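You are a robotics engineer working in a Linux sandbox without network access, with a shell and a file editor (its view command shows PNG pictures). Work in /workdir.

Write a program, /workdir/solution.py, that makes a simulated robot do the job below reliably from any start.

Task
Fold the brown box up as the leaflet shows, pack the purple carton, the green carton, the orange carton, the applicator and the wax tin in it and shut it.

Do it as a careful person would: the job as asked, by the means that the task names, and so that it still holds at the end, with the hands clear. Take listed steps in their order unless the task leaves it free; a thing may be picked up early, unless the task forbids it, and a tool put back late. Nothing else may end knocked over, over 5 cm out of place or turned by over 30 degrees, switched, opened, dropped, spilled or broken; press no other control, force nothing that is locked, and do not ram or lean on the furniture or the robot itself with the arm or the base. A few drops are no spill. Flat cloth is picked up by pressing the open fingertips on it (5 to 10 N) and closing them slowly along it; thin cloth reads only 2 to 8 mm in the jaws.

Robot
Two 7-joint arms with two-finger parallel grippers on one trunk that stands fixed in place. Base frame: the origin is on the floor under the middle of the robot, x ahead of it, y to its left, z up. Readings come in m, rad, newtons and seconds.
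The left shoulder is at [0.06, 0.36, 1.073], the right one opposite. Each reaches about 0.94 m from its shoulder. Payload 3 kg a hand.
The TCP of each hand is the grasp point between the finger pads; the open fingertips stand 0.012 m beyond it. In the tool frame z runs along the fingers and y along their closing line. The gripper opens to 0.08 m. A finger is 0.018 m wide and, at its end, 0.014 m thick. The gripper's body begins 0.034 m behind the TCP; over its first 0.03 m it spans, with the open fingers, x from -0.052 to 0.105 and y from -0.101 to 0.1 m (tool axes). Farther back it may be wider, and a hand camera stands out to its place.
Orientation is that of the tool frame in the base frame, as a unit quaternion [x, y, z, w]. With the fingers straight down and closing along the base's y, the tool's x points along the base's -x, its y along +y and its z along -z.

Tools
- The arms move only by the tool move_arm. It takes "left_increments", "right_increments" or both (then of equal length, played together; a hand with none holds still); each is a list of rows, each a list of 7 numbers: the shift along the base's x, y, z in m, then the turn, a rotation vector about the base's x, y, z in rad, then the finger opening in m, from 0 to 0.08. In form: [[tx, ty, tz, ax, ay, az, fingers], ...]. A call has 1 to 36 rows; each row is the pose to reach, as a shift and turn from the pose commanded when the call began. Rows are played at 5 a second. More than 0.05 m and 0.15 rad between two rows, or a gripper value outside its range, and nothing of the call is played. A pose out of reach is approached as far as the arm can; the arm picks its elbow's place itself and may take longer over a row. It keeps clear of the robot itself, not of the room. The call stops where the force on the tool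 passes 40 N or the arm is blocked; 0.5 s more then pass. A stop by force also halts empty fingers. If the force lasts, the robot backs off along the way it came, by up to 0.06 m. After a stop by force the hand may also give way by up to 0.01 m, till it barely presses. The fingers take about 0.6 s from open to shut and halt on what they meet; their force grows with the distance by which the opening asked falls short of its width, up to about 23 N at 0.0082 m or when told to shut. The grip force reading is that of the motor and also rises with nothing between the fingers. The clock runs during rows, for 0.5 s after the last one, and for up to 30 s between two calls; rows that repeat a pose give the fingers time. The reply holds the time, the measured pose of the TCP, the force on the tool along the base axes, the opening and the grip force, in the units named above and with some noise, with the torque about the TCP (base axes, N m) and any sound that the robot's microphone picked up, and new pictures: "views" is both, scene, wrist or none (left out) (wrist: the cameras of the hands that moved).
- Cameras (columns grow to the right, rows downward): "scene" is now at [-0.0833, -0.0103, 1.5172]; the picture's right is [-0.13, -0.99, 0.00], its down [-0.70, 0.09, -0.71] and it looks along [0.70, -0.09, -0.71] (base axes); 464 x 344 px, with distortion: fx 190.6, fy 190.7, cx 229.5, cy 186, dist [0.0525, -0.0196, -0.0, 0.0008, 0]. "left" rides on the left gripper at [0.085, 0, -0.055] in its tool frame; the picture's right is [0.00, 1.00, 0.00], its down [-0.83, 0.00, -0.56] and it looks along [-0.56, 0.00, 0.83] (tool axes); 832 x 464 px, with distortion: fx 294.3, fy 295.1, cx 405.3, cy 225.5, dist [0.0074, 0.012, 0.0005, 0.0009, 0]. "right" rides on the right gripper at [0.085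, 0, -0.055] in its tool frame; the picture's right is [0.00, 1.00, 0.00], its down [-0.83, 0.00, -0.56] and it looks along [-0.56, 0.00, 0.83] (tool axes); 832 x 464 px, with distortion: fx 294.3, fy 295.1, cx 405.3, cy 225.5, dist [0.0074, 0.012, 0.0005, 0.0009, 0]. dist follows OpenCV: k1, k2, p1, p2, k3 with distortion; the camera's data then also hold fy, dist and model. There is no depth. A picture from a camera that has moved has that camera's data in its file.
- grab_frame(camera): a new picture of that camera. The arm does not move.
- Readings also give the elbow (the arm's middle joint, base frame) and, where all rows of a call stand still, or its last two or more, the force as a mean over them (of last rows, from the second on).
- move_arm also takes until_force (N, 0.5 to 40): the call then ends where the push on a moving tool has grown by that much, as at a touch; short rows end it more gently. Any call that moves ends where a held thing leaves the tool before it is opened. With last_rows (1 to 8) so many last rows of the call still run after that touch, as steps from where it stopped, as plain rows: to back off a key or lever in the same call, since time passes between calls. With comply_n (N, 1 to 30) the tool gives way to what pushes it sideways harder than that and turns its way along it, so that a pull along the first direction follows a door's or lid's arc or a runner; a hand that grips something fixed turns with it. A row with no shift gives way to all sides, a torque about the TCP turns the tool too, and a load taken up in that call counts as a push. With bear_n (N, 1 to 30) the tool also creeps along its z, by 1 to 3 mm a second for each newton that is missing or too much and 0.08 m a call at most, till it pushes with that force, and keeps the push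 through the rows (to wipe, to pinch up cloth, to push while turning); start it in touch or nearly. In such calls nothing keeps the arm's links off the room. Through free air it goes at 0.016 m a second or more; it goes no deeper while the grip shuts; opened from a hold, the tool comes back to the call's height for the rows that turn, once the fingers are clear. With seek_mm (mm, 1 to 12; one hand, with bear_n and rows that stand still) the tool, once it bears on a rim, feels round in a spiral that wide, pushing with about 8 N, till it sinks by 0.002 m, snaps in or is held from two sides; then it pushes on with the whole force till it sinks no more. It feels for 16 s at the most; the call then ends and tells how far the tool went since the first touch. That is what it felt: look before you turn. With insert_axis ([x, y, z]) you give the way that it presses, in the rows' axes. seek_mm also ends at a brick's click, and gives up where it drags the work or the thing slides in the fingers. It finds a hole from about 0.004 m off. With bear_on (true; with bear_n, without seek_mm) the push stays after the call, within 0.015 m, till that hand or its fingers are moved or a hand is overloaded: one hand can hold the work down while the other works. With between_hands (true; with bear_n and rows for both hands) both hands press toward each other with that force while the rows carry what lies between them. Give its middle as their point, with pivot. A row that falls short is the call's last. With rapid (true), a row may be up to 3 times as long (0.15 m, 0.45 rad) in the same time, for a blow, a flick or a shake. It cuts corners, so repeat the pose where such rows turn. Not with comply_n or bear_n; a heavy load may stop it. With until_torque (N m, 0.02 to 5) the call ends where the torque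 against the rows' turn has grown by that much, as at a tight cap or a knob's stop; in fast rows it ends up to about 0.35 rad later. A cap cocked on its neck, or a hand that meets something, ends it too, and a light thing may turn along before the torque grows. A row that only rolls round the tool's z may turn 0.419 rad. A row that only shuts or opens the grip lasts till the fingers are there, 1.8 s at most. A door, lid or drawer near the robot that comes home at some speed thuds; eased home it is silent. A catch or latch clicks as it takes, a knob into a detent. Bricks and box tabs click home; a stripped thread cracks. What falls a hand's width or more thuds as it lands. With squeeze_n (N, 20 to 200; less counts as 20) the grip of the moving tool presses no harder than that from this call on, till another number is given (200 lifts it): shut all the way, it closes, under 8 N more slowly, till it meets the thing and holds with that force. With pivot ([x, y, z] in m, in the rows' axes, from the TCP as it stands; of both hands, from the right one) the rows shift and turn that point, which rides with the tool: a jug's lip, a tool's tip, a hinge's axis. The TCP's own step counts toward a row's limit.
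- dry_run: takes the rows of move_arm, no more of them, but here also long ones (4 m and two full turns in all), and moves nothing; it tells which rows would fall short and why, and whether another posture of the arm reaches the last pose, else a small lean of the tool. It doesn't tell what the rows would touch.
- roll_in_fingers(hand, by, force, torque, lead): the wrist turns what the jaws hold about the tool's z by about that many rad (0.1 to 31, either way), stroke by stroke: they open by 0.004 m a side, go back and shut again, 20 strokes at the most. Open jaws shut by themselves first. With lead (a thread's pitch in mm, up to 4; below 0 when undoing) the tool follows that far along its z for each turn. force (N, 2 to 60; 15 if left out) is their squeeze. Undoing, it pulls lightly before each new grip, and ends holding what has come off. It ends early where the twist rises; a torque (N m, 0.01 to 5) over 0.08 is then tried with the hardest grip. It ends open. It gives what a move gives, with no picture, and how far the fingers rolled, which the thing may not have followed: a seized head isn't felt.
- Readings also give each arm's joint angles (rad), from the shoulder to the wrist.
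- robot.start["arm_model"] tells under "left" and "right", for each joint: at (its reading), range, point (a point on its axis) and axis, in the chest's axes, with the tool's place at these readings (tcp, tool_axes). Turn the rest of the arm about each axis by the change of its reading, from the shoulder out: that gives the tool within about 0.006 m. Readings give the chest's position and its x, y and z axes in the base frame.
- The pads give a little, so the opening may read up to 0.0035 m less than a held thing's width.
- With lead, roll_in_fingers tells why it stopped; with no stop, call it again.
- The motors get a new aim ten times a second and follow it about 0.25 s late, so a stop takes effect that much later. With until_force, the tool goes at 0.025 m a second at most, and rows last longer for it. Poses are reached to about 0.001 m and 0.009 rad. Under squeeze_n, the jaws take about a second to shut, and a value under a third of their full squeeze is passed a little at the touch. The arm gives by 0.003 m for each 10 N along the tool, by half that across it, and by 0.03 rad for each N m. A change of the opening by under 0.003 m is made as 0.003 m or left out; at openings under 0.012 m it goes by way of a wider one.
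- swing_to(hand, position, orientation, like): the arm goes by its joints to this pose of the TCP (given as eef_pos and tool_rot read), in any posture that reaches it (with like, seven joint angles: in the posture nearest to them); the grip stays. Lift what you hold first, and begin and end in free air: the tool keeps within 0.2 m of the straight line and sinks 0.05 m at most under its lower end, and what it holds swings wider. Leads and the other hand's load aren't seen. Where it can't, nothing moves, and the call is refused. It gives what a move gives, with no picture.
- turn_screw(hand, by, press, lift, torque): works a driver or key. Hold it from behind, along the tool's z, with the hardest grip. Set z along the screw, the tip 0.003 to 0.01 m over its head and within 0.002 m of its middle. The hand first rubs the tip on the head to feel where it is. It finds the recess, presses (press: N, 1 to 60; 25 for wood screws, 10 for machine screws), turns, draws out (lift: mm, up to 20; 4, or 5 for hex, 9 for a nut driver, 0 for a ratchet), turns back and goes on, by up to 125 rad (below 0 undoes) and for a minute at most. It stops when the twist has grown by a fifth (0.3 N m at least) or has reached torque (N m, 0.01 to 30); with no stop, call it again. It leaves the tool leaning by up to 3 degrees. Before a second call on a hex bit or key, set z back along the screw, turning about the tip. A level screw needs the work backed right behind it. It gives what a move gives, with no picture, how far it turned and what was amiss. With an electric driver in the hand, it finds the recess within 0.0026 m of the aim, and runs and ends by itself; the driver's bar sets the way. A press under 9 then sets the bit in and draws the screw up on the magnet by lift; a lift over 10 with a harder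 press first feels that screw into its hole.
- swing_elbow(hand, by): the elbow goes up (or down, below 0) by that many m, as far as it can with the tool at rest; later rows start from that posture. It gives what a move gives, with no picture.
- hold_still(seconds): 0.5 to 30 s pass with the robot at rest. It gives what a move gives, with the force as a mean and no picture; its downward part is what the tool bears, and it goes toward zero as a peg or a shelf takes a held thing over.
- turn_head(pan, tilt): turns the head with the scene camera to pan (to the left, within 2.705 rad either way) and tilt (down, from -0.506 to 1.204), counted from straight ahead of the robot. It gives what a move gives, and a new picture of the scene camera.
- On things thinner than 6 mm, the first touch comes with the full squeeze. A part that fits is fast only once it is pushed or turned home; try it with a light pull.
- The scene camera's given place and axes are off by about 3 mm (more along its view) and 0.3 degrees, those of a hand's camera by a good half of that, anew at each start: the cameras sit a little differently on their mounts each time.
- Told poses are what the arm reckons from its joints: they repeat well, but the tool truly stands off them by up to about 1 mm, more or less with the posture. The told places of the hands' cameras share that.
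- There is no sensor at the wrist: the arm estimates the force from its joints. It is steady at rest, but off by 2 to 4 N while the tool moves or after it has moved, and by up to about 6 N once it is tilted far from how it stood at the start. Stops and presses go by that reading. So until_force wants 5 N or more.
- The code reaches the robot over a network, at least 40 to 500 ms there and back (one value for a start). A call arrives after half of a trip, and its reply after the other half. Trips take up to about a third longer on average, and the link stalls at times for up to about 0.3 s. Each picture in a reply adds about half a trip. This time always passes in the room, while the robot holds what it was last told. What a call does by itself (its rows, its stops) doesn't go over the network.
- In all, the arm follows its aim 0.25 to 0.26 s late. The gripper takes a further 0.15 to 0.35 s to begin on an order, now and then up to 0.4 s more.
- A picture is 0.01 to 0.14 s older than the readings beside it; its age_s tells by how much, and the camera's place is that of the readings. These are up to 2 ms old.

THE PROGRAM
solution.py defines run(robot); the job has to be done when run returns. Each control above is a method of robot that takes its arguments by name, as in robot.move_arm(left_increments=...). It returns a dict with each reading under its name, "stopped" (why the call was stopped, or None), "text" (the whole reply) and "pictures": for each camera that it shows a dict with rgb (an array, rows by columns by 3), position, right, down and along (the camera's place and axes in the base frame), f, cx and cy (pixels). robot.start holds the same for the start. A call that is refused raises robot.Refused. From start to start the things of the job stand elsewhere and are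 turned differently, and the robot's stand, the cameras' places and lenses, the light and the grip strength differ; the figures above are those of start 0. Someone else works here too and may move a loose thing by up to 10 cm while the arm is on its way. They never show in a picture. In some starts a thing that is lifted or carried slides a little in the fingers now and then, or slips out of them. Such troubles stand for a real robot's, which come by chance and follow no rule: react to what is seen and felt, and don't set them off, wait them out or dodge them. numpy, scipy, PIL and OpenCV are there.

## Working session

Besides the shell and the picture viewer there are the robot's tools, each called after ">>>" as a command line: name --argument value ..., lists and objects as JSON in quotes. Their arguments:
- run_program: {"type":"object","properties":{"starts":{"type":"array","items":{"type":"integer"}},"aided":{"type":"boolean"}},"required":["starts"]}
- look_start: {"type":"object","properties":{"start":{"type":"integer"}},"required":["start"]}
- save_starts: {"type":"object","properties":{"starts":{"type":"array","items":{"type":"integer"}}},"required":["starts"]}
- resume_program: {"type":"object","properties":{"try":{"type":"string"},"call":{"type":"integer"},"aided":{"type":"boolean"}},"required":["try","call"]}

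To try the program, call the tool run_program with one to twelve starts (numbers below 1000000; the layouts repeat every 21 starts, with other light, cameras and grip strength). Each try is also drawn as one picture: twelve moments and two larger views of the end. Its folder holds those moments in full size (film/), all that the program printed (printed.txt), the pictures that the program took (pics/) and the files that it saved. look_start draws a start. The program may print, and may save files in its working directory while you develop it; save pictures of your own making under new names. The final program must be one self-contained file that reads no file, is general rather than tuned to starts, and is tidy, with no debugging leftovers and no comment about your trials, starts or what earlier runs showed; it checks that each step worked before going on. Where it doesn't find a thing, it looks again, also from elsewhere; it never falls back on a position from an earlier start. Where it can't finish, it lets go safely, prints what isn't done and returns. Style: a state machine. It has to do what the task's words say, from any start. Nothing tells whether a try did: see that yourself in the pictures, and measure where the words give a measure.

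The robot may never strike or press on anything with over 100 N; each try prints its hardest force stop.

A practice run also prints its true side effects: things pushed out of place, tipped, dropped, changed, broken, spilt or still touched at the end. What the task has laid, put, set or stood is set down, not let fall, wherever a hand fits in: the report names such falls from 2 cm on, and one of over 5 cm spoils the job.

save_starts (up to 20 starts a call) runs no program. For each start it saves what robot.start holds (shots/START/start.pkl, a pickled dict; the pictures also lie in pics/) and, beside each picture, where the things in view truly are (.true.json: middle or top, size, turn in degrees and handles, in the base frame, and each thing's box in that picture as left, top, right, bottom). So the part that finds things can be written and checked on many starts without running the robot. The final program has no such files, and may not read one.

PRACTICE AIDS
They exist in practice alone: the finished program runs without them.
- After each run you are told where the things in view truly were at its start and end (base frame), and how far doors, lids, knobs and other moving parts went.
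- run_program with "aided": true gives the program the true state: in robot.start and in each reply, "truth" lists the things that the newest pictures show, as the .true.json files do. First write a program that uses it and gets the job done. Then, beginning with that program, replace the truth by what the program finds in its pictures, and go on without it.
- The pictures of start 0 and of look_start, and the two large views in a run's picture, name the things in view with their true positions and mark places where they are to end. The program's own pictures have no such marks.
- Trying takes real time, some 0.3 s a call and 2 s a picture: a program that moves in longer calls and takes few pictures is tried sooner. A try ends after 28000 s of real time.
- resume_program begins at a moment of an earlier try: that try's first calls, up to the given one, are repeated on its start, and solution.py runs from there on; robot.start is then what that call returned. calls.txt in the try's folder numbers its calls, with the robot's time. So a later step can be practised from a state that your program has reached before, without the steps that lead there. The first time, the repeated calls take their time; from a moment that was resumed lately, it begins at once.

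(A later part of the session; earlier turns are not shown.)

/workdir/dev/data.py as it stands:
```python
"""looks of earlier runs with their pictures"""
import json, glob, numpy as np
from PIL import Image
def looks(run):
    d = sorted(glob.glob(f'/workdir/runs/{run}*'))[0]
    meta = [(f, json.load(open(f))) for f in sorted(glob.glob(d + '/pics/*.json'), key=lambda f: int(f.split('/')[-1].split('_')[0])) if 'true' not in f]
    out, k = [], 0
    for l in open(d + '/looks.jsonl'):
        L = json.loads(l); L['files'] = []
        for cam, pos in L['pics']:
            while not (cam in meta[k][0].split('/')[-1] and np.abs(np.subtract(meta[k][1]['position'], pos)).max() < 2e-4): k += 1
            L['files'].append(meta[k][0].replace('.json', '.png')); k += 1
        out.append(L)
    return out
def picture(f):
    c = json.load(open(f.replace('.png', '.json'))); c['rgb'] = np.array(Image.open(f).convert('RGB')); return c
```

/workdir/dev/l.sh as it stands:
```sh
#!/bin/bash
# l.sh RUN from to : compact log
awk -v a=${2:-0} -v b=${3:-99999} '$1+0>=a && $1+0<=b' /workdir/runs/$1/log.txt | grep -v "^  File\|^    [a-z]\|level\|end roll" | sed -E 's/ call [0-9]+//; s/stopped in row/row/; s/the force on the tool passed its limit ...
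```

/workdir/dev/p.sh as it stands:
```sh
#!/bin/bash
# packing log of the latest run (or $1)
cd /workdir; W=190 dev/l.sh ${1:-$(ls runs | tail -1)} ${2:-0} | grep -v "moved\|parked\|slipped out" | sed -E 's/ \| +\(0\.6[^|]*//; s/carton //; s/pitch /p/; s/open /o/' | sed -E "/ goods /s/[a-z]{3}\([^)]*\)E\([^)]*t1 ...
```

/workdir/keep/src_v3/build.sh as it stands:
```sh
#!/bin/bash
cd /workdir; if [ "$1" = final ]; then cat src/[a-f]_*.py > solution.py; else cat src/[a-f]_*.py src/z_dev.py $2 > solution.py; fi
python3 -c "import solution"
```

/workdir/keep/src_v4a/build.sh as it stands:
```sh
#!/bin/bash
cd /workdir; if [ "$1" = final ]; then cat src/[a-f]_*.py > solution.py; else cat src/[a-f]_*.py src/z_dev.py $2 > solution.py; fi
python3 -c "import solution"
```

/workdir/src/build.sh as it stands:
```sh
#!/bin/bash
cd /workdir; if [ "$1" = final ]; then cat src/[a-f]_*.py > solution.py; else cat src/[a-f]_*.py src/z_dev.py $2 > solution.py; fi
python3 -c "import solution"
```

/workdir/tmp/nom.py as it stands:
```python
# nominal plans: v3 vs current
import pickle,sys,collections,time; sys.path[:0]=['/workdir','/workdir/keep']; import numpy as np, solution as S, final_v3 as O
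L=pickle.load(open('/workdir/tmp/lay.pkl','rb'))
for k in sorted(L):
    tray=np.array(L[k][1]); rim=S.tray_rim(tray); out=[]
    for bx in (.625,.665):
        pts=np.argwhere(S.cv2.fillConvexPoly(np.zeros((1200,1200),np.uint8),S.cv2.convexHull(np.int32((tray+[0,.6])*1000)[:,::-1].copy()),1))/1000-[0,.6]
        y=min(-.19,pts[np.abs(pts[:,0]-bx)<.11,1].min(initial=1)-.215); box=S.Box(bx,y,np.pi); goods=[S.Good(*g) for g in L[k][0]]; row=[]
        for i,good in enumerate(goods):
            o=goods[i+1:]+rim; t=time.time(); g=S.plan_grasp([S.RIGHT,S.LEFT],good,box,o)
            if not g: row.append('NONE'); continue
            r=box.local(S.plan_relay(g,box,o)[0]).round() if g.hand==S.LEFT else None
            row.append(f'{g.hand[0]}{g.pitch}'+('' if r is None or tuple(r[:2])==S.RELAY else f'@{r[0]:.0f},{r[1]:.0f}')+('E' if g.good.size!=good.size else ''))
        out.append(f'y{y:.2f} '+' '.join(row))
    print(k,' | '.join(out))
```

>>> resume_program --try "114_start105" --call 812 --aided true

```text
start 105: the program ran to its end; ended at 2917 s after 245 calls; force stops 0; side effects: care block was dropped, not set down; applicator was let fall 6 cm into its place; picture: runs/117_start105/film.png
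truly, at the start (base frame, m): brown box middle [0.702, -0.223, 0.741], turned 176.0 degrees; purple carton middle [0.873, 0.088, 0.757], turned 68.0 degrees; brown box inside top [0.702, -0.224, 0.743], turned 176.0 degrees; green carton middle [0.813, 0.113, 0.753], turned 68.0 degrees; orange carton middle [0.753, 0.137, 0.754], turned 68.0 degrees; applicator middle [0.699, 0.16, 0.755], turned 68.0 degrees; wax tin middle [0.639, 0.184, 0.754], turned 68.0 degrees; brown box right side middle [0.574, -0.214, 0.741], turned to 0.0 degrees (shut 90.0, open 0.0); brown box right back ear middle [0.566, -0.331, 0.741], turned to 0.0 degrees (shut 90.0, open 0.0); brown box right front ear middle [0.583, -0.096, 0.741], turned to -0.0 degrees (shut 90.0, open 0.0); brown box back wall middle [0.694, -0.341, 0.741], turned to -0.0 degrees (shut 90.0, open 0.0); brown box right lid wing middle [0.568, -0.448, 0.741], turned to 0.0 degrees (shut 90.0, open 0.0); blue goods tray middle [0.757, 0.136, 0.744], turned 68.0 degrees; brown box front wall middle [0.711, -0.105, 0.741], turned to -0.0 degrees (shut 90.0, open 0.0); brown box wall top middle [0.713, -0.075, 0.741], turned to -0.0 degrees (shut 90.0, open 0.0); brown box lid middle [0.686, -0.453, 0.741], turned to 0.0 degrees (shut 90.0, open 0.0)
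truly, at the end (base frame, m): brown box middle [0.639, -0.185, 0.741], turned -176.0 degrees; purple carton middle [0.69, -0.16, 0.756], turned -86.0 degrees; green carton middle [0.593, -0.231, 0.752], turned -87.0 degrees; orange carton middle [0.642, -0.17, 0.753], turned 93.0 degrees; wax tin middle [0.681, -0.234, 0.753], turned -174.0 degrees; teal towel middle [0.698, -0.77, 0.759], its own corners [[0.714, -0.763, 0.741], [0.76, -0.85, 0.741], [0.714, -0.802, 0.791], [0.6, -0.674, 0.741]], 29% lying open; brown box right back ear middle [0.573, -0.278, 0.768], turned to 90.0 degrees (shut 90.0, open 0.0); brown box back wall middle [0.646, -0.277, 0.768], turned to 90.5 degrees (shut 90.0, open 0.0)
truly, parts that move: brown box right side turns from 90 (shut) to 0 (open) degrees: 0 at the start, 0 to 90.1 on the way, 89.5 at the end; brown box right back ear turns from 90 (shut) to 0 (open) degrees: 0 at the start, 0 to 90 on the way, 90 at the end; brown box right front ear turns from 90 (shut) to 0 (open) degrees: -0 at the start, -0 to 89.6 on the way, 89.6 at the end; brown box back wall turns from 90 (shut) to 0 (open) degrees: -0 at the start, -0 to 90.5 on the way, 90.5 at the end; brown box right lid wing turns from 90 (shut) to 0 (open) degrees: 0 at the start, 0 to 91.5 on the way, 88 at the end; brown box front wall turns from 90 (shut) to 0 (open) degrees: -0 at the start, -0 to 89.5 on the way, 89.5 at the end; brown box wall top turns from 90 (shut) to 0 (open) degrees: -0 at the start, -0 to 90.7 on the way, 90.6 at the end; brown box lid turns from 90 (shut) to 0 (open) degrees: 0 at the start, 0 to 91.7 on the way, 91.7 at the end
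END State.DONE 2917.2
```

```bash
cd /workdir; dev/p.sh 117_start105 | tail -16 | cut -c1-300; dev/p.sh 114_start105 | cut -c1-250; grep -rl "care block" runs/*/printed.txt shots start0 2>/dev/null | head
```

```text
;
 2276 goods app(0.579,-0.127,85)E(1,-3,0,-1d,t62) in: 4; hover app(0.581,-0.127,86)E(3,-3,0,0d,t62); pick applicator right p0 o46 rise 28 h 9; to [ 20. -170. 3.];
 2313 goods in: 3; hover app(0.611,0.013,-89); pick applicator right p0 o46 rise 0 h 9; to [ 50. -34. 3.]; FORCED DROP applicator [ 49. -40. 83.];
 2354 goods in: 4; hover app(0.582,-0.154,-89); pick applicator left p0 o48 rise 3 h 9; to [ 20. -170. 3.];
 2402 goods in: 3; hover app(0.615,-0.018,-89); pick applicator right p0 o46 rise 0 h 9; to [ 50. -34. 3.];
 2440 goods in: 4; hover wax(0.638,0.185,33); pick wax tin left p0 o59 rise 4 h 9; to [ 20. -170. 3.]; FORCED DROP wax tin [ 3. -290. 55.];
 2487 goods in: 4; hover wax(0.614,0.072,-6); pick wax tin left p0 o59 rise 0 h 9; to [ 20. -170. 3.];
 2531 goods in: 4; hover wax(0.614,-0.019,30); pick wax tin right p0 o59 rise 0 h 9; to [-40. 50. 3.]; FORCED DROP wax tin [ -0. -105. 83.];
 2574 goods in: 4; hover wax(0.592,0.053,-1); pick wax tin right p0 o59 rise 0 h 9; to [-40. 50. 3.]; FORCED DROP wax tin [ -8. -71. 83.];
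 2617 goods wax(0.640,-0.123,-22)E(2,-4,-7,0d,t63) in: pur[-51. -22.] gre[48. 42.] ora[ -3. -15.] app[ 50. -35.; hover wax(0.640,-0.122,-4)E(2,-3,-7,0d,t63); pick wax tin right p0 o59 rise 25 h 9; to [ 20. -170. 3.];
 2655 goods in: 4; hover wax(0.626,0.009,18); pick wax tin right p0 o59 rise 0 h 9; to [-40. 50. 3.]; FORCED DROP wax tin [-27. -19. 83.];
 2698 goods wax(0.649,-0.170,-6)E(-1,-2,-1,0d,t9) in: pur[-51. -22.] gre[48. 42.] ora[ -2. -16.] app[ 50. -35.] ; hover wax(0.651,-0.170,12)E(1,-2,-1,0d,t9); pick wax tin right p0 o59 rise 25 h 9; to [ 20. -170. 3.];
 2736 goods in: 4; hover wax(0.610,-0.017,-0); pick wax tin right p0 o59 rise 0 h 9; to [-40. 50. 3.];
 2773 goods in: pur[-51. -23.] gre[48. 41.] ora[ -3. -17.] app[ 50. -36.] wax[-40. 50.]; shut_lid; -> 178.51351351351352; press_lid; -> 53.50002398400266; END State.DONE;
;
 1640 goods in: 0; hover pur(0.873,0.090,68); pick purple left p30 o72 rise 4 h 13; to [ 20. -170. 3.]; FORCED DROP purple [-168. -242. 59.];
 1706 goods pur(0.800,0.031,52)E(2,-4,-7,-6d,t11) in: 0; hover pur(0.797,0.035,59)E(-1,0,-7,1d,t11); pick purple left p0 o43 rise 0 h 15; to [ 20. -170. 3.];
 1755 goods in: 0; hover pur(0.612,-0.014,90); pick purple right p0 o42 rise 0 h 9; to [-52. -25. 3.]; FORCED DROP purple [ -12. -108. 83.];
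 1810 goods in: 0; hover pur(0.645,0.001,90)E(3,-0,0,-1d,t180); pick purple right p0 o42 rise 0 h 9; to [-52. -25. 3.];
 1861 goods in: 1; hover gre(0.813,0.114,68); pick green left p0 o54 rise 4 h 9; to [ 20. -170. 3.];
 1897 goods in: 1; hover gre(0.614,-0.020,-89); pick green right p0 o54 rise 0 h 9; to [48. 44. 3.]; FORCED DROP green [ 30. -83. 83.];
 1936 goods in: 2; hover gre(0.604,-0.166,-90)E(2,-1,0,-1d,t180); pick green right p0 o54 rise 3 h 9; to [48. 44. 3.];
 1972 goods in: 2; hover ora(0.754,0.138,67); pick orange left p0 o40 rise 4 h 9; to [ 20. -170. 3.]; FORCED DROP orange [-103. -300. 55.];
 2018 goods in: 2; hover ora(0.731,0.113,71); pick orange left p0 o54 rise 4 h 9; to [ 20. -170. 3.];
 2061 goods in: 2; hover ora(0.613,-0.018,-90); pick orange right p0 o40 rise 0 h 9; to [ -2. -22. 3.]; FORCED DROP orange [ 4. -66. 83.];
 2101 goods ora(0.629,-0.130,-89)E(1,-2,1,-0d,t48) in: 3; hover ora(0.630,-0.131,-90)E(2,-3,1,-1d,t48); pick orange right p0 o40 rise 30 h 9; to [ 20. -170. 3.];
 2136 goods in: 2; hover ora(0.612,-0.001,-89); pick orange right p0 o40 rise 0 h 9; to [ -2. -22. 3.];
 2170 goods in: 3; hover app(0.679,0.158,58); pick applicator left p0 o80 rise 4 h 9; to [ 20. -170. 3.];
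 2220 goods in: 3; hover app(0.617,-0.023,1); pick applicator right p0 o46 rise 0 h 12; to [ 50. -34. 3.]; FORCED DROP applicator [ 39. -74. 86.];
 2277 goods app(0.579,-0.156,-76)E(2,-16,-10,14d,t90) in: 4; hover app(0.575,-0.164,84)E(-2,-24,-1,-6d,t90); pick applicator left p0 o39 rise 17 h 15; SETBACK the applicator is not between the fingers; SETBACK the applicator is not in sight;
 2360 goods app(0.599,0.227,-25)SE(27,361,33,63d,t90) in: 3; hover None; pick applicator left p0 o36 rise 55 h 9; SETBACK the applicator is not between the fingers; SETBACK the applicator is not in sight; SETBACK the applicator is not in sight; Trace
```

```bash
cd /workdir && src/build.sh final && for f in a_geometry b_arms d_hands; do diff -q src/$f.py keep/src_v3/$f.py; done; awk 'length>120{print FILENAME": "FNR}' solution.py; python3 -m pyflakes solution.py 2>&1 | head; grep -n -i "print(\|open(\|truth\|trial\|start [0-9]\|run [0-9]\|debug\|TODO\|note(" solution.py; sed -n 1,40p solution.py; cp solution.py keep/final_v4.py; rm -rf keep/src_v4; cp -r src keep/src_v4; python3 tmp/nom.py 2>&1 | tail -5
```

```text
Files src/a_geometry.py and keep/src_v3/a_geometry.py differ
python3.13: No module named pyflakes
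1847:            print(f'Could not {self.state.value}{trouble}. Not done: ' + '; '.join(state.value for state in left) + '.')
"""Folds a mailer box from its flat blank, packs five goods in it and shuts it.

The job is a state machine (class Job). Each state makes one move (class Hands), looks at the
outcome through the wrist cameras (class Eyes) and picks the next state from what it sees.

Places in the room are in metres. Places on the box are in millimetres, in its own axes: X points
to the side wall nearest the robot, Y to the lid, Z up. Angles are in degrees unless noted.
"""
import collections
import contextlib
import enum
import functools
import itertools
import math
import re

import cv2
import numpy as np
from scipy.spatial.transform import Rotation as Rot

LEFT, RIGHT = 'left', 'right'
OTHER = {LEFT: RIGHT, RIGHT: LEFT}
UP = np.array([0.0, 0.0, 1.0])
TABLE = 0.74        # height of the table top
TIP = 0.012         # from the TCP to the fingertips
CARD = 3.0          # thickness of the card, mm
FLAT = 3.8          # a panel folded less than this lies on the table
REACH = 0.712       # longest usable stretch of an arm
SHOULDER = {LEFT: np.array([0.06, 0.36, 1.073]), RIGHT: np.array([0.06, -0.36, 1.073])}
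WRIST_MIDDLE = {LEFT: -1.45, RIGHT: 1.3}    # middle of each hand's range of turn, rad


class Setback(Exception):
    """A move or a look went wrong; the state may be tried again."""


# ---------------------------------------------------------------------------- geometry

def sind(angle):
    return math.sin(math.radians(angle))
16 y-0.19 l0@20,-165 l0 l0@20,-165 l0 l10 | y-0.19 l0 l0 l0 l0 l10
17 y-0.19 l0 l0 l0 l0 l10 | y-0.19 l0 l0 l0 l0 l10
18 y-0.19 l0 l0 l0 l0 l5 | y-0.19 l0 l0 l0 l0 l5
19 y-0.19 l0@20,-165 l0@20,-165 l0@20,-160 l0@20,-165 l0 | y-0.19 l0 l0 l0 l0 l0
20 y-0.20 l0 l0 l0 l0 l20 | y-0.21 l0 l0 l0 l0 l20
```

```bash
cd /workdir && diff src/a_geometry.py keep/src_v3/a_geometry.py; python3 - <<'E'
import ast,re,collections
s=open('solution.py').read(); t=ast.parse(s)
names=collections.Counter(re.findall(r'[A-Za-z_]\w*',s))
for n in ast.walk(t):
    if isinstance(n,(ast.FunctionDef,ast.ClassDef)) and names[n.name]<2: print('unused def',n.name)
    if isinstance(n,ast.FunctionDef):
        st={x.id for x in ast.walk(n) if isinstance(x,ast.Name) and isinstance(x.ctx,ast.Store)}|{a.arg for a in n.args.args}
        ld={x.id for x in ast.walk(n) if isinstance(x,ast.Name) and isinstance(x.ctx,ast.Load)}
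        if (u:=st-ld-{'_','self'}): print('unused var',n.name,u)
for n in t.body:
    if isinstance(n,ast.Assign):
        for x in ast.walk(n.targets[0]):
            if isinstance(x,ast.Name) and names[x.id]<2: print('unused const',x.id)
E
```

```text
13d12
< import itertools
```

>>> run_program --starts '[60,61,62,64,71,72,73,74,75,76]' --aided false

```text
start 60: the program ran to its end; ended at 1973 s after 715 calls; force stops 0; side effects: none; picture: runs/118_start60/film.png
truly, at the start (base frame, m): brown box middle [0.691, -0.232, 0.741], turned -175.0 degrees; purple carton middle [0.578, 0.115, 0.757], turned -86.0 degrees; brown box inside top [0.691, -0.233, 0.743], turned -175.0 degrees; green carton middle [0.643, 0.119, 0.753], turned -86.0 degrees; orange carton middle [0.707, 0.123, 0.754], turned -86.0 degrees; applicator middle [0.766, 0.127, 0.755], turned -86.0 degrees; wax tin middle [0.831, 0.131, 0.754], turned -86.0 degrees; brown box right side middle [0.563, -0.243, 0.741], turned to 0.0 degrees (shut 90.0, open 0.0); brown box right back ear middle [0.573, -0.36, 0.741], turned to 0.0 degrees (shut 90.0, open 0.0); brown box right front ear middle [0.554, -0.126, 0.741], turned to -0.0 degrees (shut 90.0, open 0.0); brown box back wall middle [0.701, -0.35, 0.741], turned to -0.0 degrees (shut 90.0, open 0.0); brown box front wall middle [0.681, -0.114, 0.741], turned to -0.0 degrees (shut 90.0, open 0.0); brown box wall top middle [0.679, -0.084, 0.741], turned to -0.0 degrees (shut 90.0, open 0.0); brown box inner wall middle [0.676, -0.055, 0.741], turned to -0.0 degrees (shut 90.0, open 0.0); brown box left side middle [0.819, -0.221, 0.741], turned to 0.0 degrees (shut 90.0, open 0.0); blue goods tray middle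 [0.703, 0.123, 0.744], turned -86.0 degrees
truly, at the end (base frame, m): brown box middle [0.627, -0.192, 0.741], turned -175.0 degrees; wax tin middle [0.671, -0.24, 0.753], turned -4.0 degrees; teal towel middle [0.698, -0.72, 0.759], its own corners [[0.714, -0.713, 0.741], [0.76, -0.8, 0.741], [0.714, -0.752, 0.791], [0.6, -0.624, 0.741]], 29% lying open; brown box back wall middle [0.635, -0.283, 0.768], turned to 90.5 degrees (shut 90.0, open 0.0); blue goods tray middle [0.703, 0.123, 0.744], turned -86.0 degrees
truly, parts that move: brown box right side turns from 90 (shut) to 0 (open) degrees: 0 at the start, 0 to 142.4 on the way, 89.4 at the end; brown box right back ear turns from 90 (shut) to 0 (open) degrees: 0 at the start, -17.1 to 151.9 on the way, 90 at the end; brown box right front ear turns from 90 (shut) to 0 (open) degrees: -0 at the start, -17.1 to 142 on the way, 89.6 at the end; brown box back wall turns from 90 (shut) to 0 (open) degrees: -0 at the start, -1.2 to 90.5 on the way, 90.5 at the end; brown box front wall turns from 90 (shut) to 0 (open) degrees: -0 at the start, -0.2 to 90.5 on the way, 89.5 at the end; brown box wall top turns from 90 (shut) to 0 (open) degrees: -0 at the start, -0.1 to 110.2 on the way, 90.1 at the end; brown box inner wall turns from 90 (shut) to 0 (open) degrees: -0 at the start, -3.2 to 110.5 on the way, 89.2 at the end; brown box left side turns from 90 (shut) to 0 (open) degrees: 0 at the start, 0 to 141.1 on the way, 89.3 at the end

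start 61: the program ran to its end; ended at 2097 s after 819 calls; force stops 4, the hardest at 40 N; side effects: none; picture: runs/118_start61/film.png
truly, at the start (base frame, m): brown box middle [0.714, -0.244, 0.741], turned -178.0 degrees; purple carton middle [0.589, 0.093, 0.757], turned -55.0 degrees; brown box inside top [0.714, -0.246, 0.743], turned -178.0 degrees; green carton middle [0.643, 0.13, 0.753], turned -55.0 degrees; orange carton middle [0.695, 0.166, 0.754], turned -55.0 degrees; applicator middle [0.744, 0.2, 0.755], turned -55.0 degrees; wax tin middle [0.797, 0.237, 0.754], turned -55.0 degrees; brown box right side middle [0.585, -0.248, 0.741], turned to 0.0 degrees (shut 90.0, open 0.0); brown box right front ear middle [0.582, -0.13, 0.741], turned to -0.0 degrees (shut 90.0, open 0.0); brown box front wall middle [0.71, -0.126, 0.741], turned to -0.0 degrees (shut 90.0, open 0.0); brown box wall top middle [0.709, -0.096, 0.741], turned to -0.0 degrees (shut 90.0, open 0.0); brown box inner wall middle [0.708, -0.066, 0.741], turned to -0.0 degrees (shut 90.0, open 0.0); brown box right back ear middle [0.589, -0.365, 0.741], turned to 0.0 degrees (shut 90.0, open 0.0); brown box back wall middle [0.717, -0.362, 0.741], turned to -0.0 degrees (shut 90.0, open 0.0); brown box left side middle [0.842, -0.24, 0.741], turned to 0.0 degrees (shut 90.0, open 0.0); brown box left front ear middle [0.838, -0.122, 0.741], turned to -0.0 degrees (shut 90.0, open 0.0)
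truly, at the end (base frame, m): wax tin middle [0.675, -0.239, 0.753], turned -38.0 degrees; teal towel middle [0.698, -0.72, 0.759], its own corners [[0.714, -0.713, 0.741], [0.76, -0.8, 0.741], [0.714, -0.752, 0.791], [0.6, -0.624, 0.741]], 29% lying open; blue goods tray middle [0.692, 0.163, 0.744], turned -55.0 degrees; brown box back wall middle [0.639, -0.281, 0.768], turned to 90.5 degrees (shut 90.0, open 0.0)
truly, parts that move: brown box right side turns from 90 (shut) to 0 (open) degrees: 0 at the start, 0 to 142.5 on the way, 89.4 at the end; brown box right front ear turns from 90 (shut) to 0 (open) degrees: -0 at the start, -17.3 to 140.7 on the way, 89.6 at the end; brown box front wall turns from 90 (shut) to 0 (open) degrees: -0 at the start, -0.3 to 90.5 on the way, 89.5 at the end; brown box wall top turns from 90 (shut) to 0 (open) degrees: -0 at the start, -0.1 to 118 on the way, 90.9 at the end; brown box inner wall turns from 90 (shut) to 0 (open) degrees: -0 at the start, -2.9 to 108.9 on the way, 88.3 at the end; brown box right back ear turns from 90 (shut) to 0 (open) degrees: 0 at the start, -17.2 to 149 on the way, 90 at the end; brown box back wall turns from 90 (shut) to 0 (open) degrees: -0 at the start, -0.1 to 90.5 on the way, 90.5 at the end; brown box left side turns from 90 (shut) to 0 (open) degrees: 0 at the start, 0 to 141.4 on the way, 89.4 at the end

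start 62: the program ran to its end; ended at 1918 s after 699 calls; force stops 0; side effects: none; picture: runs/118_start62/film.png
truly, at the start (base frame, m): brown box middle [0.663, -0.265, 0.741], turned 164.0 degrees; purple carton middle [0.605, 0.104, 0.757], turned -99.0 degrees; brown box inside top [0.662, -0.266, 0.743], turned 164.0 degrees; green carton middle [0.669, 0.093, 0.753], turned -99.0 degrees; orange carton middle [0.732, 0.083, 0.754], turned -99.0 degrees; applicator middle [0.791, 0.073, 0.755], turned -99.0 degrees; wax tin middle [0.855, 0.062, 0.754], turned -99.0 degrees; brown box right side middle [0.539, -0.23, 0.741], turned to -0.0 degrees (shut 90.0, open 0.0); brown box back wall middle [0.631, -0.379, 0.741], turned to -0.0 degrees (shut 90.0, open 0.0); brown box right back ear middle [0.508, -0.344, 0.741], turned to 0.0 degrees (shut 90.0, open 0.0); brown box front wall middle [0.694, -0.151, 0.741], turned to -0.0 degrees (shut 90.0, open 0.0); brown box right front ear middle [0.571, -0.117, 0.741], turned to -0.0 degrees (shut 90.0, open 0.0); brown box wall top middle [0.702, -0.122, 0.741], turned to -0.0 degrees (shut 90.0, open 0.0); brown box left side middle [0.786, -0.299, 0.741], turned to 0.0 degrees (shut 90.0, open 0.0); brown box lid middle [0.601, -0.488, 0.741], turned to -0.0 degrees (shut 90.0, open 0.0); brown box left back ear middle [0.755, -0.412, 0.741], turned to 0.0 degrees (shut 90.0, open 0.0)
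truly, at the end (base frame, m): brown box middle [0.643, -0.191, 0.741], turned -176.0 degrees; purple carton middle [0.694, -0.162, 0.756], turned -86.0 degrees; wax tin middle [0.687, -0.239, 0.753], turned -172.0 degrees; teal towel middle [0.698, -0.77, 0.759], its own corners [[0.714, -0.762, 0.741], [0.76, -0.849, 0.741], [0.715, -0.802, 0.791], [0.6, -0.673, 0.741]], 29% lying open; brown box back wall middle [0.649, -0.283, 0.768], turned to 90.5 degrees (shut 90.0, open 0.0)
truly, parts that move: brown box right side turns from 90 (shut) to 0 (open) degrees: -0 at the start, -0.1 to 142.6 on the way, 89.3 at the end; brown box back wall turns from 90 (shut) to 0 (open) degrees: -0 at the start, -1.7 to 90.5 on the way, 90.5 at the end; brown box right back ear turns from 90 (shut) to 0 (open) degrees: 0 at the start, -17.5 to 151.1 on the way, 90 at the end; brown box front wall turns from 90 (shut) to 0 (open) degrees: -0 at the start, -0.2 to 90.5 on the way, 89.5 at the end; brown box right front ear turns from 90 (shut) to 0 (open) degrees: -0 at the start, -17.6 to 140.7 on the way, 89.6 at the end; brown box wall top turns from 90 (shut) to 0 (open) degrees: -0 at the start, -0.1 to 132.7 on the way, 91.3 at the end; brown box left side turns from 90 (shut) to 0 (open) degrees: 0 at the start, 0 to 141.2 on the way, 89.3 at the end; brown box lid turns from 90 (shut) to 0 (open) degrees: -0 at the start, -0.8 to 90.7 on the way, 90.7 at the end

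start 64: the program ran to its end; ended at 2022 s after 788 calls; force stops 5, the hardest at 40 N; side effects: none; picture: runs/118_start64/film.png
truly, at the start (base frame, m): brown box middle [0.668, -0.23, 0.741], turned 160.0 degrees; purple carton middle [0.588, 0.091, 0.757], turned -87.0 degrees; brown box inside top [0.668, -0.232, 0.743], turned 160.0 degrees; green carton middle [0.653, 0.095, 0.753], turned -87.0 degrees; orange carton middle [0.717, 0.099, 0.754], turned -87.0 degrees; applicator middle [0.776, 0.102, 0.755], turned -87.0 degrees; wax tin middle [0.841, 0.106, 0.754], turned -87.0 degrees; brown box right side middle [0.548, -0.186, 0.741], turned to -0.0 degrees (shut 90.0, open 0.0); brown box back wall middle [0.627, -0.341, 0.741], turned to -0.0 degrees (shut 90.0, open 0.0); brown box right back ear middle [0.508, -0.296, 0.741], turned to 0.0 degrees (shut 90.0, open 0.0); brown box front wall middle [0.709, -0.119, 0.741], turned to -0.0 degrees (shut 90.0, open 0.0); blue goods tray middle [0.713, 0.099, 0.744], turned -87.0 degrees; brown box right front ear middle [0.589, -0.076, 0.741], turned to -0.0 degrees (shut 90.0, open 0.0); brown box wall top middle [0.72, -0.091, 0.741], turned to -0.0 degrees (shut 90.0, open 0.0); brown box left side middle [0.789, -0.274, 0.741], turned to 0.0 degrees (shut 90.0, open 0.0); brown box inner wall middle [0.73, -0.064, 0.741], turned to -0.0 degrees (shut 90.0, open 0.0)
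truly, at the end (base frame, m): brown box middle [0.636, -0.189, 0.741], turned -176.0 degrees; wax tin middle [0.678, -0.237, 0.753], turned 7.0 degrees; teal towel middle [0.698, -0.72, 0.759], its own corners [[0.714, -0.713, 0.741], [0.76, -0.8, 0.741], [0.714, -0.752, 0.791], [0.6, -0.624, 0.741]], 29% lying open; brown box back wall middle [0.641, -0.28, 0.768], turned to 90.4 degrees (shut 90.0, open 0.0)
truly, parts that move: brown box right side turns from 90 (shut) to 0 (open) degrees: -0 at the start, -0 to 142.7 on the way, 89.4 at the end; brown box back wall turns from 90 (shut) to 0 (open) degrees: -0 at the start, -1.4 to 90.4 on the way, 90.4 at the end; brown box right back ear turns from 90 (shut) to 0 (open) degrees: 0 at the start, -17.9 to 148.2 on the way, 90 at the end; brown box front wall turns from 90 (shut) to 0 (open) degrees: -0 at the start, -0.7 to 90.5 on the way, 89.5 at the end; brown box right front ear turns from 90 (shut) to 0 (open) degrees: -0 at the start, -18 to 140 on the way, 89.6 at the end; brown box wall top turns from 90 (shut) to 0 (open) degrees: -0 at the start, -0.1 to 132 on the way, 90.8 at the end; brown box left side turns from 90 (shut) to 0 (open) degrees: 0 at the start, 0 to 141.5 on the way, 89.4 at the end; brown box inner wall turns from 90 (shut) to 0 (open) degrees: -0 at the start, -3.1 to 110.1 on the way, 88.5 at the end

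start 71: the program ran to its end; ended at 1991 s after 750 calls; force stops 0; side effects: none; picture: runs/118_start71/film.png
truly, at the start (base frame, m): brown box middle [0.679, -0.132, 0.741], turned 171.0 degrees; purple carton middle [0.687, 0.262, 0.757], turned -98.0 degrees; brown box inside top [0.679, -0.134, 0.743], turned 171.0 degrees; green carton middle [0.751, 0.253, 0.753], turned -98.0 degrees; orange carton middle [0.814, 0.243, 0.754], turned -98.0 degrees; applicator middle [0.873, 0.235, 0.755], turned -98.0 degrees; wax tin middle [0.937, 0.225, 0.754], turned -98.0 degrees; brown box right side middle [0.553, -0.112, 0.741], turned to 0.0 degrees (shut 90.0, open 0.0); brown box right back ear middle [0.535, -0.228, 0.741], turned to 0.0 degrees (shut 90.0, open 0.0); brown box right front ear middle [0.571, 0.004, 0.741], turned to -0.0 degrees (shut 90.0, open 0.0); brown box right lid wing middle [0.526, -0.346, 0.741], turned to 0.0 degrees (shut 90.0, open 0.0); brown box back wall middle [0.661, -0.249, 0.741], turned to -0.0 degrees (shut 90.0, open 0.0); brown box front wall middle [0.698, -0.015, 0.741], turned to -0.0 degrees (shut 90.0, open 0.0); brown box lid middle [0.643, -0.361, 0.741], turned to 0.0 degrees (shut 90.0, open 0.0); brown box wall top middle [0.702, 0.014, 0.741], turned to -0.0 degrees (shut 90.0, open 0.0); brown box inner wall middle [0.707, 0.043, 0.741], turned to -0.0 degrees (shut 90.0, open 0.0)
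truly, at the end (base frame, m): wax tin middle [0.765, 0.119, 0.763], turned 45.0 degrees; teal towel middle [0.698, -0.621, 0.759], its own corners [[0.714, -0.613, 0.741], [0.76, -0.7, 0.741], [0.714, -0.652, 0.791], [0.595, -0.533, 0.741]], 29% lying open
truly, parts that move: brown box right side turns from 90 (shut) to 0 (open) degrees: 0 at the start, 0 to 142.6 on the way, 89.7 at the end; brown box right back ear turns from 90 (shut) to 0 (open) degrees: 0 at the start, -17.6 to 146.4 on the way, 89.7 at the end; brown box right front ear turns from 90 (shut) to 0 (open) degrees: -0 at the start, -17.7 to 140.2 on the way, 89.6 at the end; brown box right lid wing turns from 90 (shut) to 0 (open) degrees: 0 at the start, 0 to 104.6 on the way, 88 at the end; brown box back wall turns from 90 (shut) to 0 (open) degrees: -0 at the start, -1.4 to 90.2 on the way, 90.2 at the end; brown box front wall turns from 90 (shut) to 0 (open) degrees: -0 at the start, -0.2 to 90.5 on the way, 89.5 at the end; brown box lid turns from 90 (shut) to 0 (open) degrees: 0 at the start, -0.8 to 90.6 on the way, 90.6 at the end; brown box wall top turns from 90 (shut) to 0 (open) degrees: -0 at the start, -0.1 to 124.6 on the way, 90.6 at the end

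start 72: the program ran to its end; ended at 1833 s after 696 calls; force stops 1, the hardest at 40 N; side effects: none; picture: runs/118_start72/film.png
truly, at the start (base frame, m): brown box middle [0.683, -0.227, 0.741], turned -171.0 degrees; purple carton middle [0.586, 0.068, 0.757], turned -85.0 degrees; brown box inside top [0.683, -0.228, 0.743], turned -171.0 degrees; green carton middle [0.65, 0.074, 0.753], turned -85.0 degrees; orange carton middle [0.714, 0.081, 0.754], turned -85.0 degrees; applicator middle [0.773, 0.086, 0.755], turned -85.0 degrees; wax tin middle [0.838, 0.092, 0.754], turned -85.0 degrees; brown box right side middle [0.556, -0.246, 0.741], turned to 0.0 degrees (shut 90.0, open 0.0); brown box right front ear middle [0.538, -0.13, 0.741], turned to -0.0 degrees (shut 90.0, open 0.0); brown box front wall middle [0.665, -0.11, 0.741], turned to -0.0 degrees (shut 90.0, open 0.0); brown box wall top middle [0.66, -0.08, 0.741], turned to -0.0 degrees (shut 90.0, open 0.0); brown box inner wall middle [0.656, -0.051, 0.741], turned to -0.0 degrees (shut 90.0, open 0.0); brown box right back ear middle [0.575, -0.362, 0.741], turned to 0.0 degrees (shut 90.0, open 0.0); brown box back wall middle [0.701, -0.343, 0.741], turned to -0.0 degrees (shut 90.0, open 0.0); brown box left side middle [0.81, -0.207, 0.741], turned to 0.0 degrees (shut 90.0, open 0.0); brown box left front ear middle [0.791, -0.091, 0.741], turned to -0.0 degrees (shut 90.0, open 0.0)
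truly, at the end (base frame, m): brown box middle [0.641, -0.206, 0.741], turned -175.0 degrees; wax tin middle [0.686, -0.255, 0.753], turned 27.0 degrees; teal towel middle [0.698, -0.77, 0.759], its own corners [[0.714, -0.762, 0.741], [0.76, -0.849, 0.741], [0.715, -0.802, 0.791], [0.6, -0.673, 0.741]], 29% lying open; brown box back wall middle [0.649, -0.297, 0.768], turned to 90.5 degrees (shut 90.0, open 0.0)
truly, parts that move: brown box right side turns from 90 (shut) to 0 (open) degrees: 0 at the start, 0 to 143.2 on the way, 89.4 at the end; brown box right front ear turns from 90 (shut) to 0 (open) degrees: -0 at the start, -19.1 to 141.7 on the way, 89.6 at the end; brown box front wall turns from 90 (shut) to 0 (open) degrees: -0 at the start, -0.2 to 90.5 on the way, 89.5 at the end; brown box wall top turns from 90 (shut) to 0 (open) degrees: -0 at the start, -0.1 to 131.7 on the way, 91 at the end; brown box inner wall turns from 90 (shut) to 0 (open) degrees: -0 at the start, -2.9 to 109.3 on the way, 88.2 at the end; brown box right back ear turns from 90 (shut) to 0 (open) degrees: 0 at the start, -19.1 to 148.6 on the way, 90 at the end; brown box back wall turns from 90 (shut) to 0 (open) degrees: -0 at the start, -1.6 to 90.5 on the way, 90.5 at the end; brown box left side turns from 90 (shut) to 0 (open) degrees: 0 at the start, 0 to 141.1 on the way, 89.4 at the end

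start 73: the program ran to its end; ended at 2087 s after 748 calls; force stops 2, the hardest at 40 N; side effects: none; picture: runs/118_start73/film.png
truly, at the start (base frame, m): brown box middle [0.669, -0.189, 0.741], turned 159.0 degrees; purple carton middle [0.686, 0.147, 0.757], turned -77.0 degrees; brown box inside top [0.668, -0.191, 0.743], turned 159.0 degrees; green carton middle [0.749, 0.161, 0.753], turned -77.0 degrees; orange carton middle [0.812, 0.175, 0.754], turned -77.0 degrees; applicator middle [0.869, 0.189, 0.755], turned -77.0 degrees; wax tin middle [0.932, 0.203, 0.754], turned -77.0 degrees; brown box back wall middle [0.626, -0.299, 0.741], turned to -0.0 degrees (shut 90.0, open 0.0); brown box right back ear middle [0.507, -0.252, 0.741], turned to 0.0 degrees (shut 90.0, open 0.0); brown box lid middle [0.584, -0.404, 0.741], turned to -0.0 degrees (shut 90.0, open 0.0); brown box left back ear middle [0.745, -0.345, 0.741], turned to 0.0 degrees (shut 90.0, open 0.0); blue goods tray middle [0.808, 0.175, 0.744], turned -77.0 degrees; brown box right side middle [0.55, -0.142, 0.741], turned to 0.0 degrees (shut 90.0, open 0.0); brown box right front ear middle [0.593, -0.033, 0.741], turned to -0.0 degrees (shut 90.0, open 0.0); brown box left side middle [0.788, -0.236, 0.741], turned to 0.0 degrees (shut 90.0, open 0.0); brown box right lid wing middle [0.473, -0.364, 0.741], turned to 0.0 degrees (shut 90.0, open 0.0)
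truly, at the end (base frame, m): wax tin middle [0.678, -0.232, 0.753], turned -143.0 degrees; teal towel middle [0.698, -0.72, 0.759], its own corners [[0.714, -0.713, 0.741], [0.76, -0.8, 0.741], [0.714, -0.752, 0.791], [0.6, -0.624, 0.741]], 29% lying open; brown box back wall middle [0.642, -0.277, 0.768], turned to 90.5 degrees (shut 90.0, open 0.0)
truly, parts that move: brown box back wall turns from 90 (shut) to 0 (open) degrees: -0 at the start, -1 to 90.5 on the way, 90.5 at the end; brown box right back ear turns from 90 (shut) to 0 (open) degrees: 0 at the start, -19.4 to 151.1 on the way, 90 at the end; brown box lid turns from 90 (shut) to 0 (open) degrees: -0 at the start, -0.8 to 90.9 on the way, 90.9 at the end; brown box left back ear turns from 90 (shut) to 0 (open) degrees: 0 at the start, -12 to 145.8 on the way, 90 at the end; brown box right side turns from 90 (shut) to 0 (open) degrees: 0 at the start, -0.1 to 143.3 on the way, 89.4 at the end; brown box right front ear turns from 90 (shut) to 0 (open) degrees: -0 at the start, -19.4 to 140.4 on the way, 89.6 at the end; brown box left side turns from 90 (shut) to 0 (open) degrees: 0 at the start, -0.1 to 141.7 on the way, 89.4 at the end; brown box right lid wing turns from 90 (shut) to 0 (open) degrees: 0 at the start, 0 to 102.5 on the way, 88 at the end

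start 74: the program ran to its end; ended at 1992 s after 746 calls; force stops 4, the hardest at 40 N; side effects: none; picture: runs/118_start74/film.png
truly, at the start (base frame, m): brown box middle [0.697, -0.196, 0.741], turned 165.0 degrees; purple carton middle [0.591, 0.213, 0.757], turned -102.0 degrees; brown box inside top [0.697, -0.198, 0.743], turned 165.0 degrees; green carton middle [0.654, 0.199, 0.753], turned -102.0 degrees; orange carton middle [0.717, 0.186, 0.754], turned -102.0 degrees; applicator middle [0.775, 0.173, 0.755], turned -102.0 degrees; wax tin middle [0.838, 0.16, 0.754], turned -102.0 degrees; brown box right side middle [0.573, -0.162, 0.741], turned to 0.0 degrees (shut 90.0, open 0.0); brown box right back ear middle [0.543, -0.276, 0.741], turned to 0.0 degrees (shut 90.0, open 0.0); brown box right front ear middle [0.604, -0.049, 0.741], turned to -0.0 degrees (shut 90.0, open 0.0); brown box right lid wing middle [0.522, -0.392, 0.741], turned to 0.0 degrees (shut 90.0, open 0.0); brown box back wall middle [0.666, -0.31, 0.741], turned to -0.0 degrees (shut 90.0, open 0.0); blue goods tray middle [0.713, 0.187, 0.744], turned -102.0 degrees; brown box front wall middle [0.728, -0.082, 0.741], turned to -0.0 degrees (shut 90.0, open 0.0); brown box lid middle [0.636, -0.419, 0.741], turned to 0.0 degrees (shut 90.0, open 0.0); brown box wall top middle [0.736, -0.053, 0.741], turned to -0.0 degrees (shut 90.0, open 0.0)
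truly, at the end (base frame, m): brown box middle [0.634, -0.186, 0.741], turned -177.0 degrees; wax tin middle [0.676, -0.234, 0.753], turned -10.0 degrees; teal towel middle [0.698, -0.72, 0.759], its own corners [[0.714, -0.713, 0.741], [0.76, -0.8, 0.741], [0.714, -0.752, 0.791], [0.6, -0.624, 0.741]], 29% lying open; blue goods tray middle [0.713, 0.187, 0.744], turned -102.0 degrees; brown box back wall middle [0.639, -0.277, 0.768], turned to 90.5 degrees (shut 90.0, open 0.0)
truly, parts that move: brown box right side turns from 90 (shut) to 0 (open) degrees: 0 at the start, 0 to 143.4 on the way, 89.4 at the end; brown box right back ear turns from 90 (shut) to 0 (open) degrees: 0 at the start, -19.8 to 148.5 on the way, 90 at the end; brown box right front ear turns from 90 (shut) to 0 (open) degrees: -0 at the start, -19.8 to 141.6 on the way, 89.6 at the end; brown box right lid wing turns from 90 (shut) to 0 (open) degrees: 0 at the start, 0 to 95.3 on the way, 88 at the end; brown box back wall turns from 90 (shut) to 0 (open) degrees: -0 at the start, -0.9 to 90.5 on the way, 90.5 at the end; brown box front wall turns from 90 (shut) to 0 (open) degrees: -0 at the start, -0.2 to 90.5 on the way, 89.5 at the end; brown box lid turns from 90 (shut) to 0 (open) degrees: 0 at the start, -0.9 to 91 on the way, 91 at the end; brown box wall top turns from 90 (shut) to 0 (open) degrees: -0 at the start, -0.1 to 97.9 on the way, 89.3 at the end

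start 75: the program ran to its end; ended at 1884 s after 726 calls; force stops 0; side effects: none; picture: runs/118_start75/film.png
truly, at the start (base frame, m): brown box middle [0.678, -0.055, 0.741], turned -178.0 degrees; purple carton middle [0.589, 0.243, 0.757], turned -92.0 degrees; brown box inside top [0.678, -0.057, 0.743], turned -178.0 degrees; green carton middle [0.654, 0.24, 0.753], turned -92.0 degrees; orange carton middle [0.718, 0.238, 0.754], turned -92.0 degrees; applicator middle [0.776, 0.235, 0.755], turned -92.0 degrees; wax tin middle [0.841, 0.233, 0.754], turned -92.0 degrees; brown box right side middle [0.55, -0.06, 0.741], turned to 0.0 degrees (shut 90.0, open 0.0); brown box right back ear middle [0.554, -0.177, 0.741], turned to 0.0 degrees (shut 90.0, open 0.0); brown box back wall middle [0.682, -0.174, 0.741], turned to -0.0 degrees (shut 90.0, open 0.0); brown box right front ear middle [0.546, 0.058, 0.741], turned to -0.0 degrees (shut 90.0, open 0.0); brown box right lid wing middle [0.568, -0.294, 0.741], turned to 0.0 degrees (shut 90.0, open 0.0); brown box front wall middle [0.674, 0.063, 0.741], turned to -0.0 degrees (shut 90.0, open 0.0); brown box lid middle [0.686, -0.287, 0.741], turned to 0.0 degrees (shut 90.0, open 0.0); brown box wall top middle [0.673, 0.093, 0.741], turned to -0.0 degrees (shut 90.0, open 0.0); brown box inner wall middle [0.672, 0.122, 0.741], turned to -0.0 degrees (shut 90.0, open 0.0)
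truly, at the end (base frame, m): brown box middle [0.641, -0.171, 0.741], turned -175.0 degrees; wax tin middle [0.685, -0.219, 0.753], turned -71.0 degrees; teal towel middle [0.698, -0.62, 0.759], its own corners [[0.714, -0.613, 0.741], [0.76, -0.7, 0.741], [0.714, -0.652, 0.791], [0.598, -0.527, 0.741]], 29% lying open; blue goods tray middle [0.714, 0.238, 0.744], turned -92.0 degrees; brown box back wall middle [0.648, -0.262, 0.768], turned to 90.5 degrees (shut 90.0, open 0.0)
truly, parts that move: brown box right side turns from 90 (shut) to 0 (open) degrees: 0 at the start, 0 to 143 on the way, 89.5 at the end; brown box right back ear turns from 90 (shut) to 0 (open) degrees: 0 at the start, -18.6 to 150.8 on the way, 90 at the end; brown box back wall turns from 90 (shut) to 0 (open) degrees: -0 at the start, -1.6 to 90.5 on the way, 90.5 at the end; brown box right front ear turns from 90 (shut) to 0 (open) degrees: -0 at the start, -18.6 to 139.7 on the way, 89.6 at the end; brown box right lid wing turns from 90 (shut) to 0 (open) degrees: 0 at the start, 0 to 104.7 on the way, 88 at the end; brown box front wall turns from 90 (shut) to 0 (open) degrees: -0 at the start, -0.2 to 90.5 on the way, 89.5 at the end; brown box lid turns from 90 (shut) to 0 (open) degrees: 0 at the start, -0.8 to 90.9 on the way, 90.9 at the end; brown box wall top turns from 90 (shut) to 0 (open) degrees: -0 at the start, -0 to 130.7 on the way, 90.4 at the end

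start 76: the program ran to its end; ended at 2103 s after 746 calls; force stops 1, the hardest at 40 N; side effects: none; picture: runs/118_start76/film.png
truly, at the start (base frame, m): brown box middle [0.676, -0.224, 0.741], turned -173.0 degrees; purple carton middle [0.589, 0.235, 0.757], turned -115.0 degrees; brown box inside top [0.676, -0.226, 0.743], turned -173.0 degrees; green carton middle [0.647, 0.207, 0.753], turned -115.0 degrees; orange carton middle [0.705, 0.18, 0.754], turned -115.0 degrees; applicator middle [0.759, 0.155, 0.755], turned -115.0 degrees; wax tin middle [0.818, 0.128, 0.754], turned -115.0 degrees; blue goods tray middle [0.702, 0.182, 0.744], turned -115.0 degrees; brown box right side middle [0.549, -0.239, 0.741], turned to 0.0 degrees (shut 90.0, open 0.0); brown box right back ear middle [0.562, -0.356, 0.741], turned to 0.0 degrees (shut 90.0, open 0.0); brown box back wall middle [0.689, -0.342, 0.741], turned to -0.0 degrees (shut 90.0, open 0.0); brown box right front ear middle [0.535, -0.122, 0.741], turned to -0.0 degrees (shut 90.0, open 0.0); brown box front wall middle [0.662, -0.107, 0.741], turned to -0.0 degrees (shut 90.0, open 0.0); brown box right lid wing middle [0.586, -0.471, 0.741], turned to 0.0 degrees (shut 90.0, open 0.0); brown box lid middle [0.702, -0.454, 0.741], turned to 0.0 degrees (shut 90.0, open 0.0); brown box left side middle [0.803, -0.209, 0.741], turned to 0.0 degrees (shut 90.0, open 0.0)
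truly, at the end (base frame, m): brown box middle [0.633, -0.19, 0.741], turned -176.0 degrees; wax tin middle [0.676, -0.238, 0.753], turned -95.0 degrees; teal towel middle [0.698, -0.72, 0.759], its own corners [[0.714, -0.712, 0.741], [0.76, -0.799, 0.741], [0.715, -0.752, 0.791], [0.6, -0.623, 0.741]], 29% lying open; blue goods tray middle [0.702, 0.182, 0.744], turned -115.0 degrees; brown box back wall middle [0.64, -0.281, 0.768], turned to 90.5 degrees (shut 90.0, open 0.0)
truly, parts that move: brown box right side turns from 90 (shut) to 0 (open) degrees: 0 at the start, 0 to 142.5 on the way, 89.4 at the end; brown box right back ear turns from 90 (shut) to 0 (open) degrees: 0 at the start, -17.4 to 147.3 on the way, 90 at the end; brown box back wall turns from 90 (shut) to 0 (open) degrees: -0 at the start, -1.3 to 90.5 on the way, 90.5 at the end; brown box right front ear turns from 90 (shut) to 0 (open) degrees: -0 at the start, -17.4 to 143.5 on the way, 89.6 at the end; brown box front wall turns from 90 (shut) to 0 (open) degrees: -0 at the start, -0.9 to 90.5 on the way, 89.5 at the end; brown box right lid wing turns from 90 (shut) to 0 (open) degrees: 0 at the start, 0 to 92.3 on the way, 88 at the end; brown box lid turns from 90 (shut) to 0 (open) degrees: 0 at the start, -0.7 to 90.8 on the way, 90.8 at the end; brown box left side turns from 90 (shut) to 0 (open) degrees: 0 at the start, 0 to 141.3 on the way, 89.4 at the end
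```

```bash
cd /workdir; cat runs/118_start71/printed.txt; ls runs/118_start71 runs/118_start71/film; ls runs/118_start71/pics | tail -30; cat dev/off.py; cat tmp/ends.py
```

```text
runs/118_start71:
calls.txt
film
film.png
pics
printed.txt
solution.py

runs/118_start71/film:
00_0s.png
01_66s.png
02_114s.png
03_199s.png
04_325s.png
05_461s.png
06_707s.png
07_921s.png
08_1140s.png
09_1415s.png
10_1653s.png
11_1991s.png
734_right.json
734_right.png
742_right.json
742_right.png
744_right.json
744_right.png
746_right.json
746_right.png
754_right.json
754_right.png
756_right.json
756_right.png
759_right.json
759_right.png
767_right.json
767_right.png
769_right.json
769_right.png
771_right.json
771_right.png
773_right.json
773_right.png
798_right.json
798_right.png
801_right.json
801_right.png
808_right.json
808_right.png
810_right.json
810_right.png
"""state of a final-build run from its pictures"""
import sys, glob; sys.path.insert(0,'/workdir'); sys.path.insert(0,'/workdir/dev')
import data
def files(run): return sorted([f for f in glob.glob(f'/workdir/runs/{run}/pics/*.png') if not f.split('/')[-1].startswith('000')], key=lambda f:int(f.split('/')[-1].split('_')[0]))
def survey(S, run):
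    F=files(run); k=[i for i,f in enumerate(F) if 'left' in f][0]
    V=[S.View(data.picture(f)) for f in F[:k+1]]
    wide,close,left=V[:k-4],V[k-4:k],V[k]
    fit=S.BoxFit(wide,S.Box(.7,-.2,S.math.pi)); fit.search(S.PANELS,.22,42)
    fit=S.BoxFit(close,fit.box); fit.search(S.PANELS,.012,3); m=fit.calibrate(S.np.zeros(6))
    return m, S.measure_room([*wide,close[-1],left])
def views(S, run, ns, m): return [S.View(data.picture(f'/workdir/runs/{run}/pics/{n:03d}_right.png'),m) for n in ns]
def show(S, box): return f'({box.origin[0]:.4f},{box.origin[1]:.4f},{S.math.degrees(S.wrap(box.yaw-S.math.pi)):+.1f}) '+' '.join(f'{n}={v:.0f}' for n,v in box.folds.items())
import sys; sys.path.insert(0,'/workdir/dev'); import off
from PIL import Image, ImageDraw
def sheet(runs, out):
    W,H=520,290
    im=Image.new('RGB',(W*3,H*len(runs)))
    for r,run in enumerate(runs):
        F=off.files(run)
        for c,f in enumerate((F[-7],F[-2],F[-1])):
            p=Image.open(f).convert('RGB').crop((130,20,690,332)).resize((W,H),Image.LANCZOS)
            ImageDraw.Draw(p).text((4,4),run+' '+f.split('/')[-1],fill=(255,255,0))
            im.paste(p,(c*W,r*H))
    im.save(out)
R=[f'{sys.argv[1]}_start{s}' for s in sys.argv[2:]]
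sheet(R[:5],'/workdir/tmp/ends_a.png')
if R[5:]: sheet(R[5:],'/workdir/tmp/ends_b.png')
```

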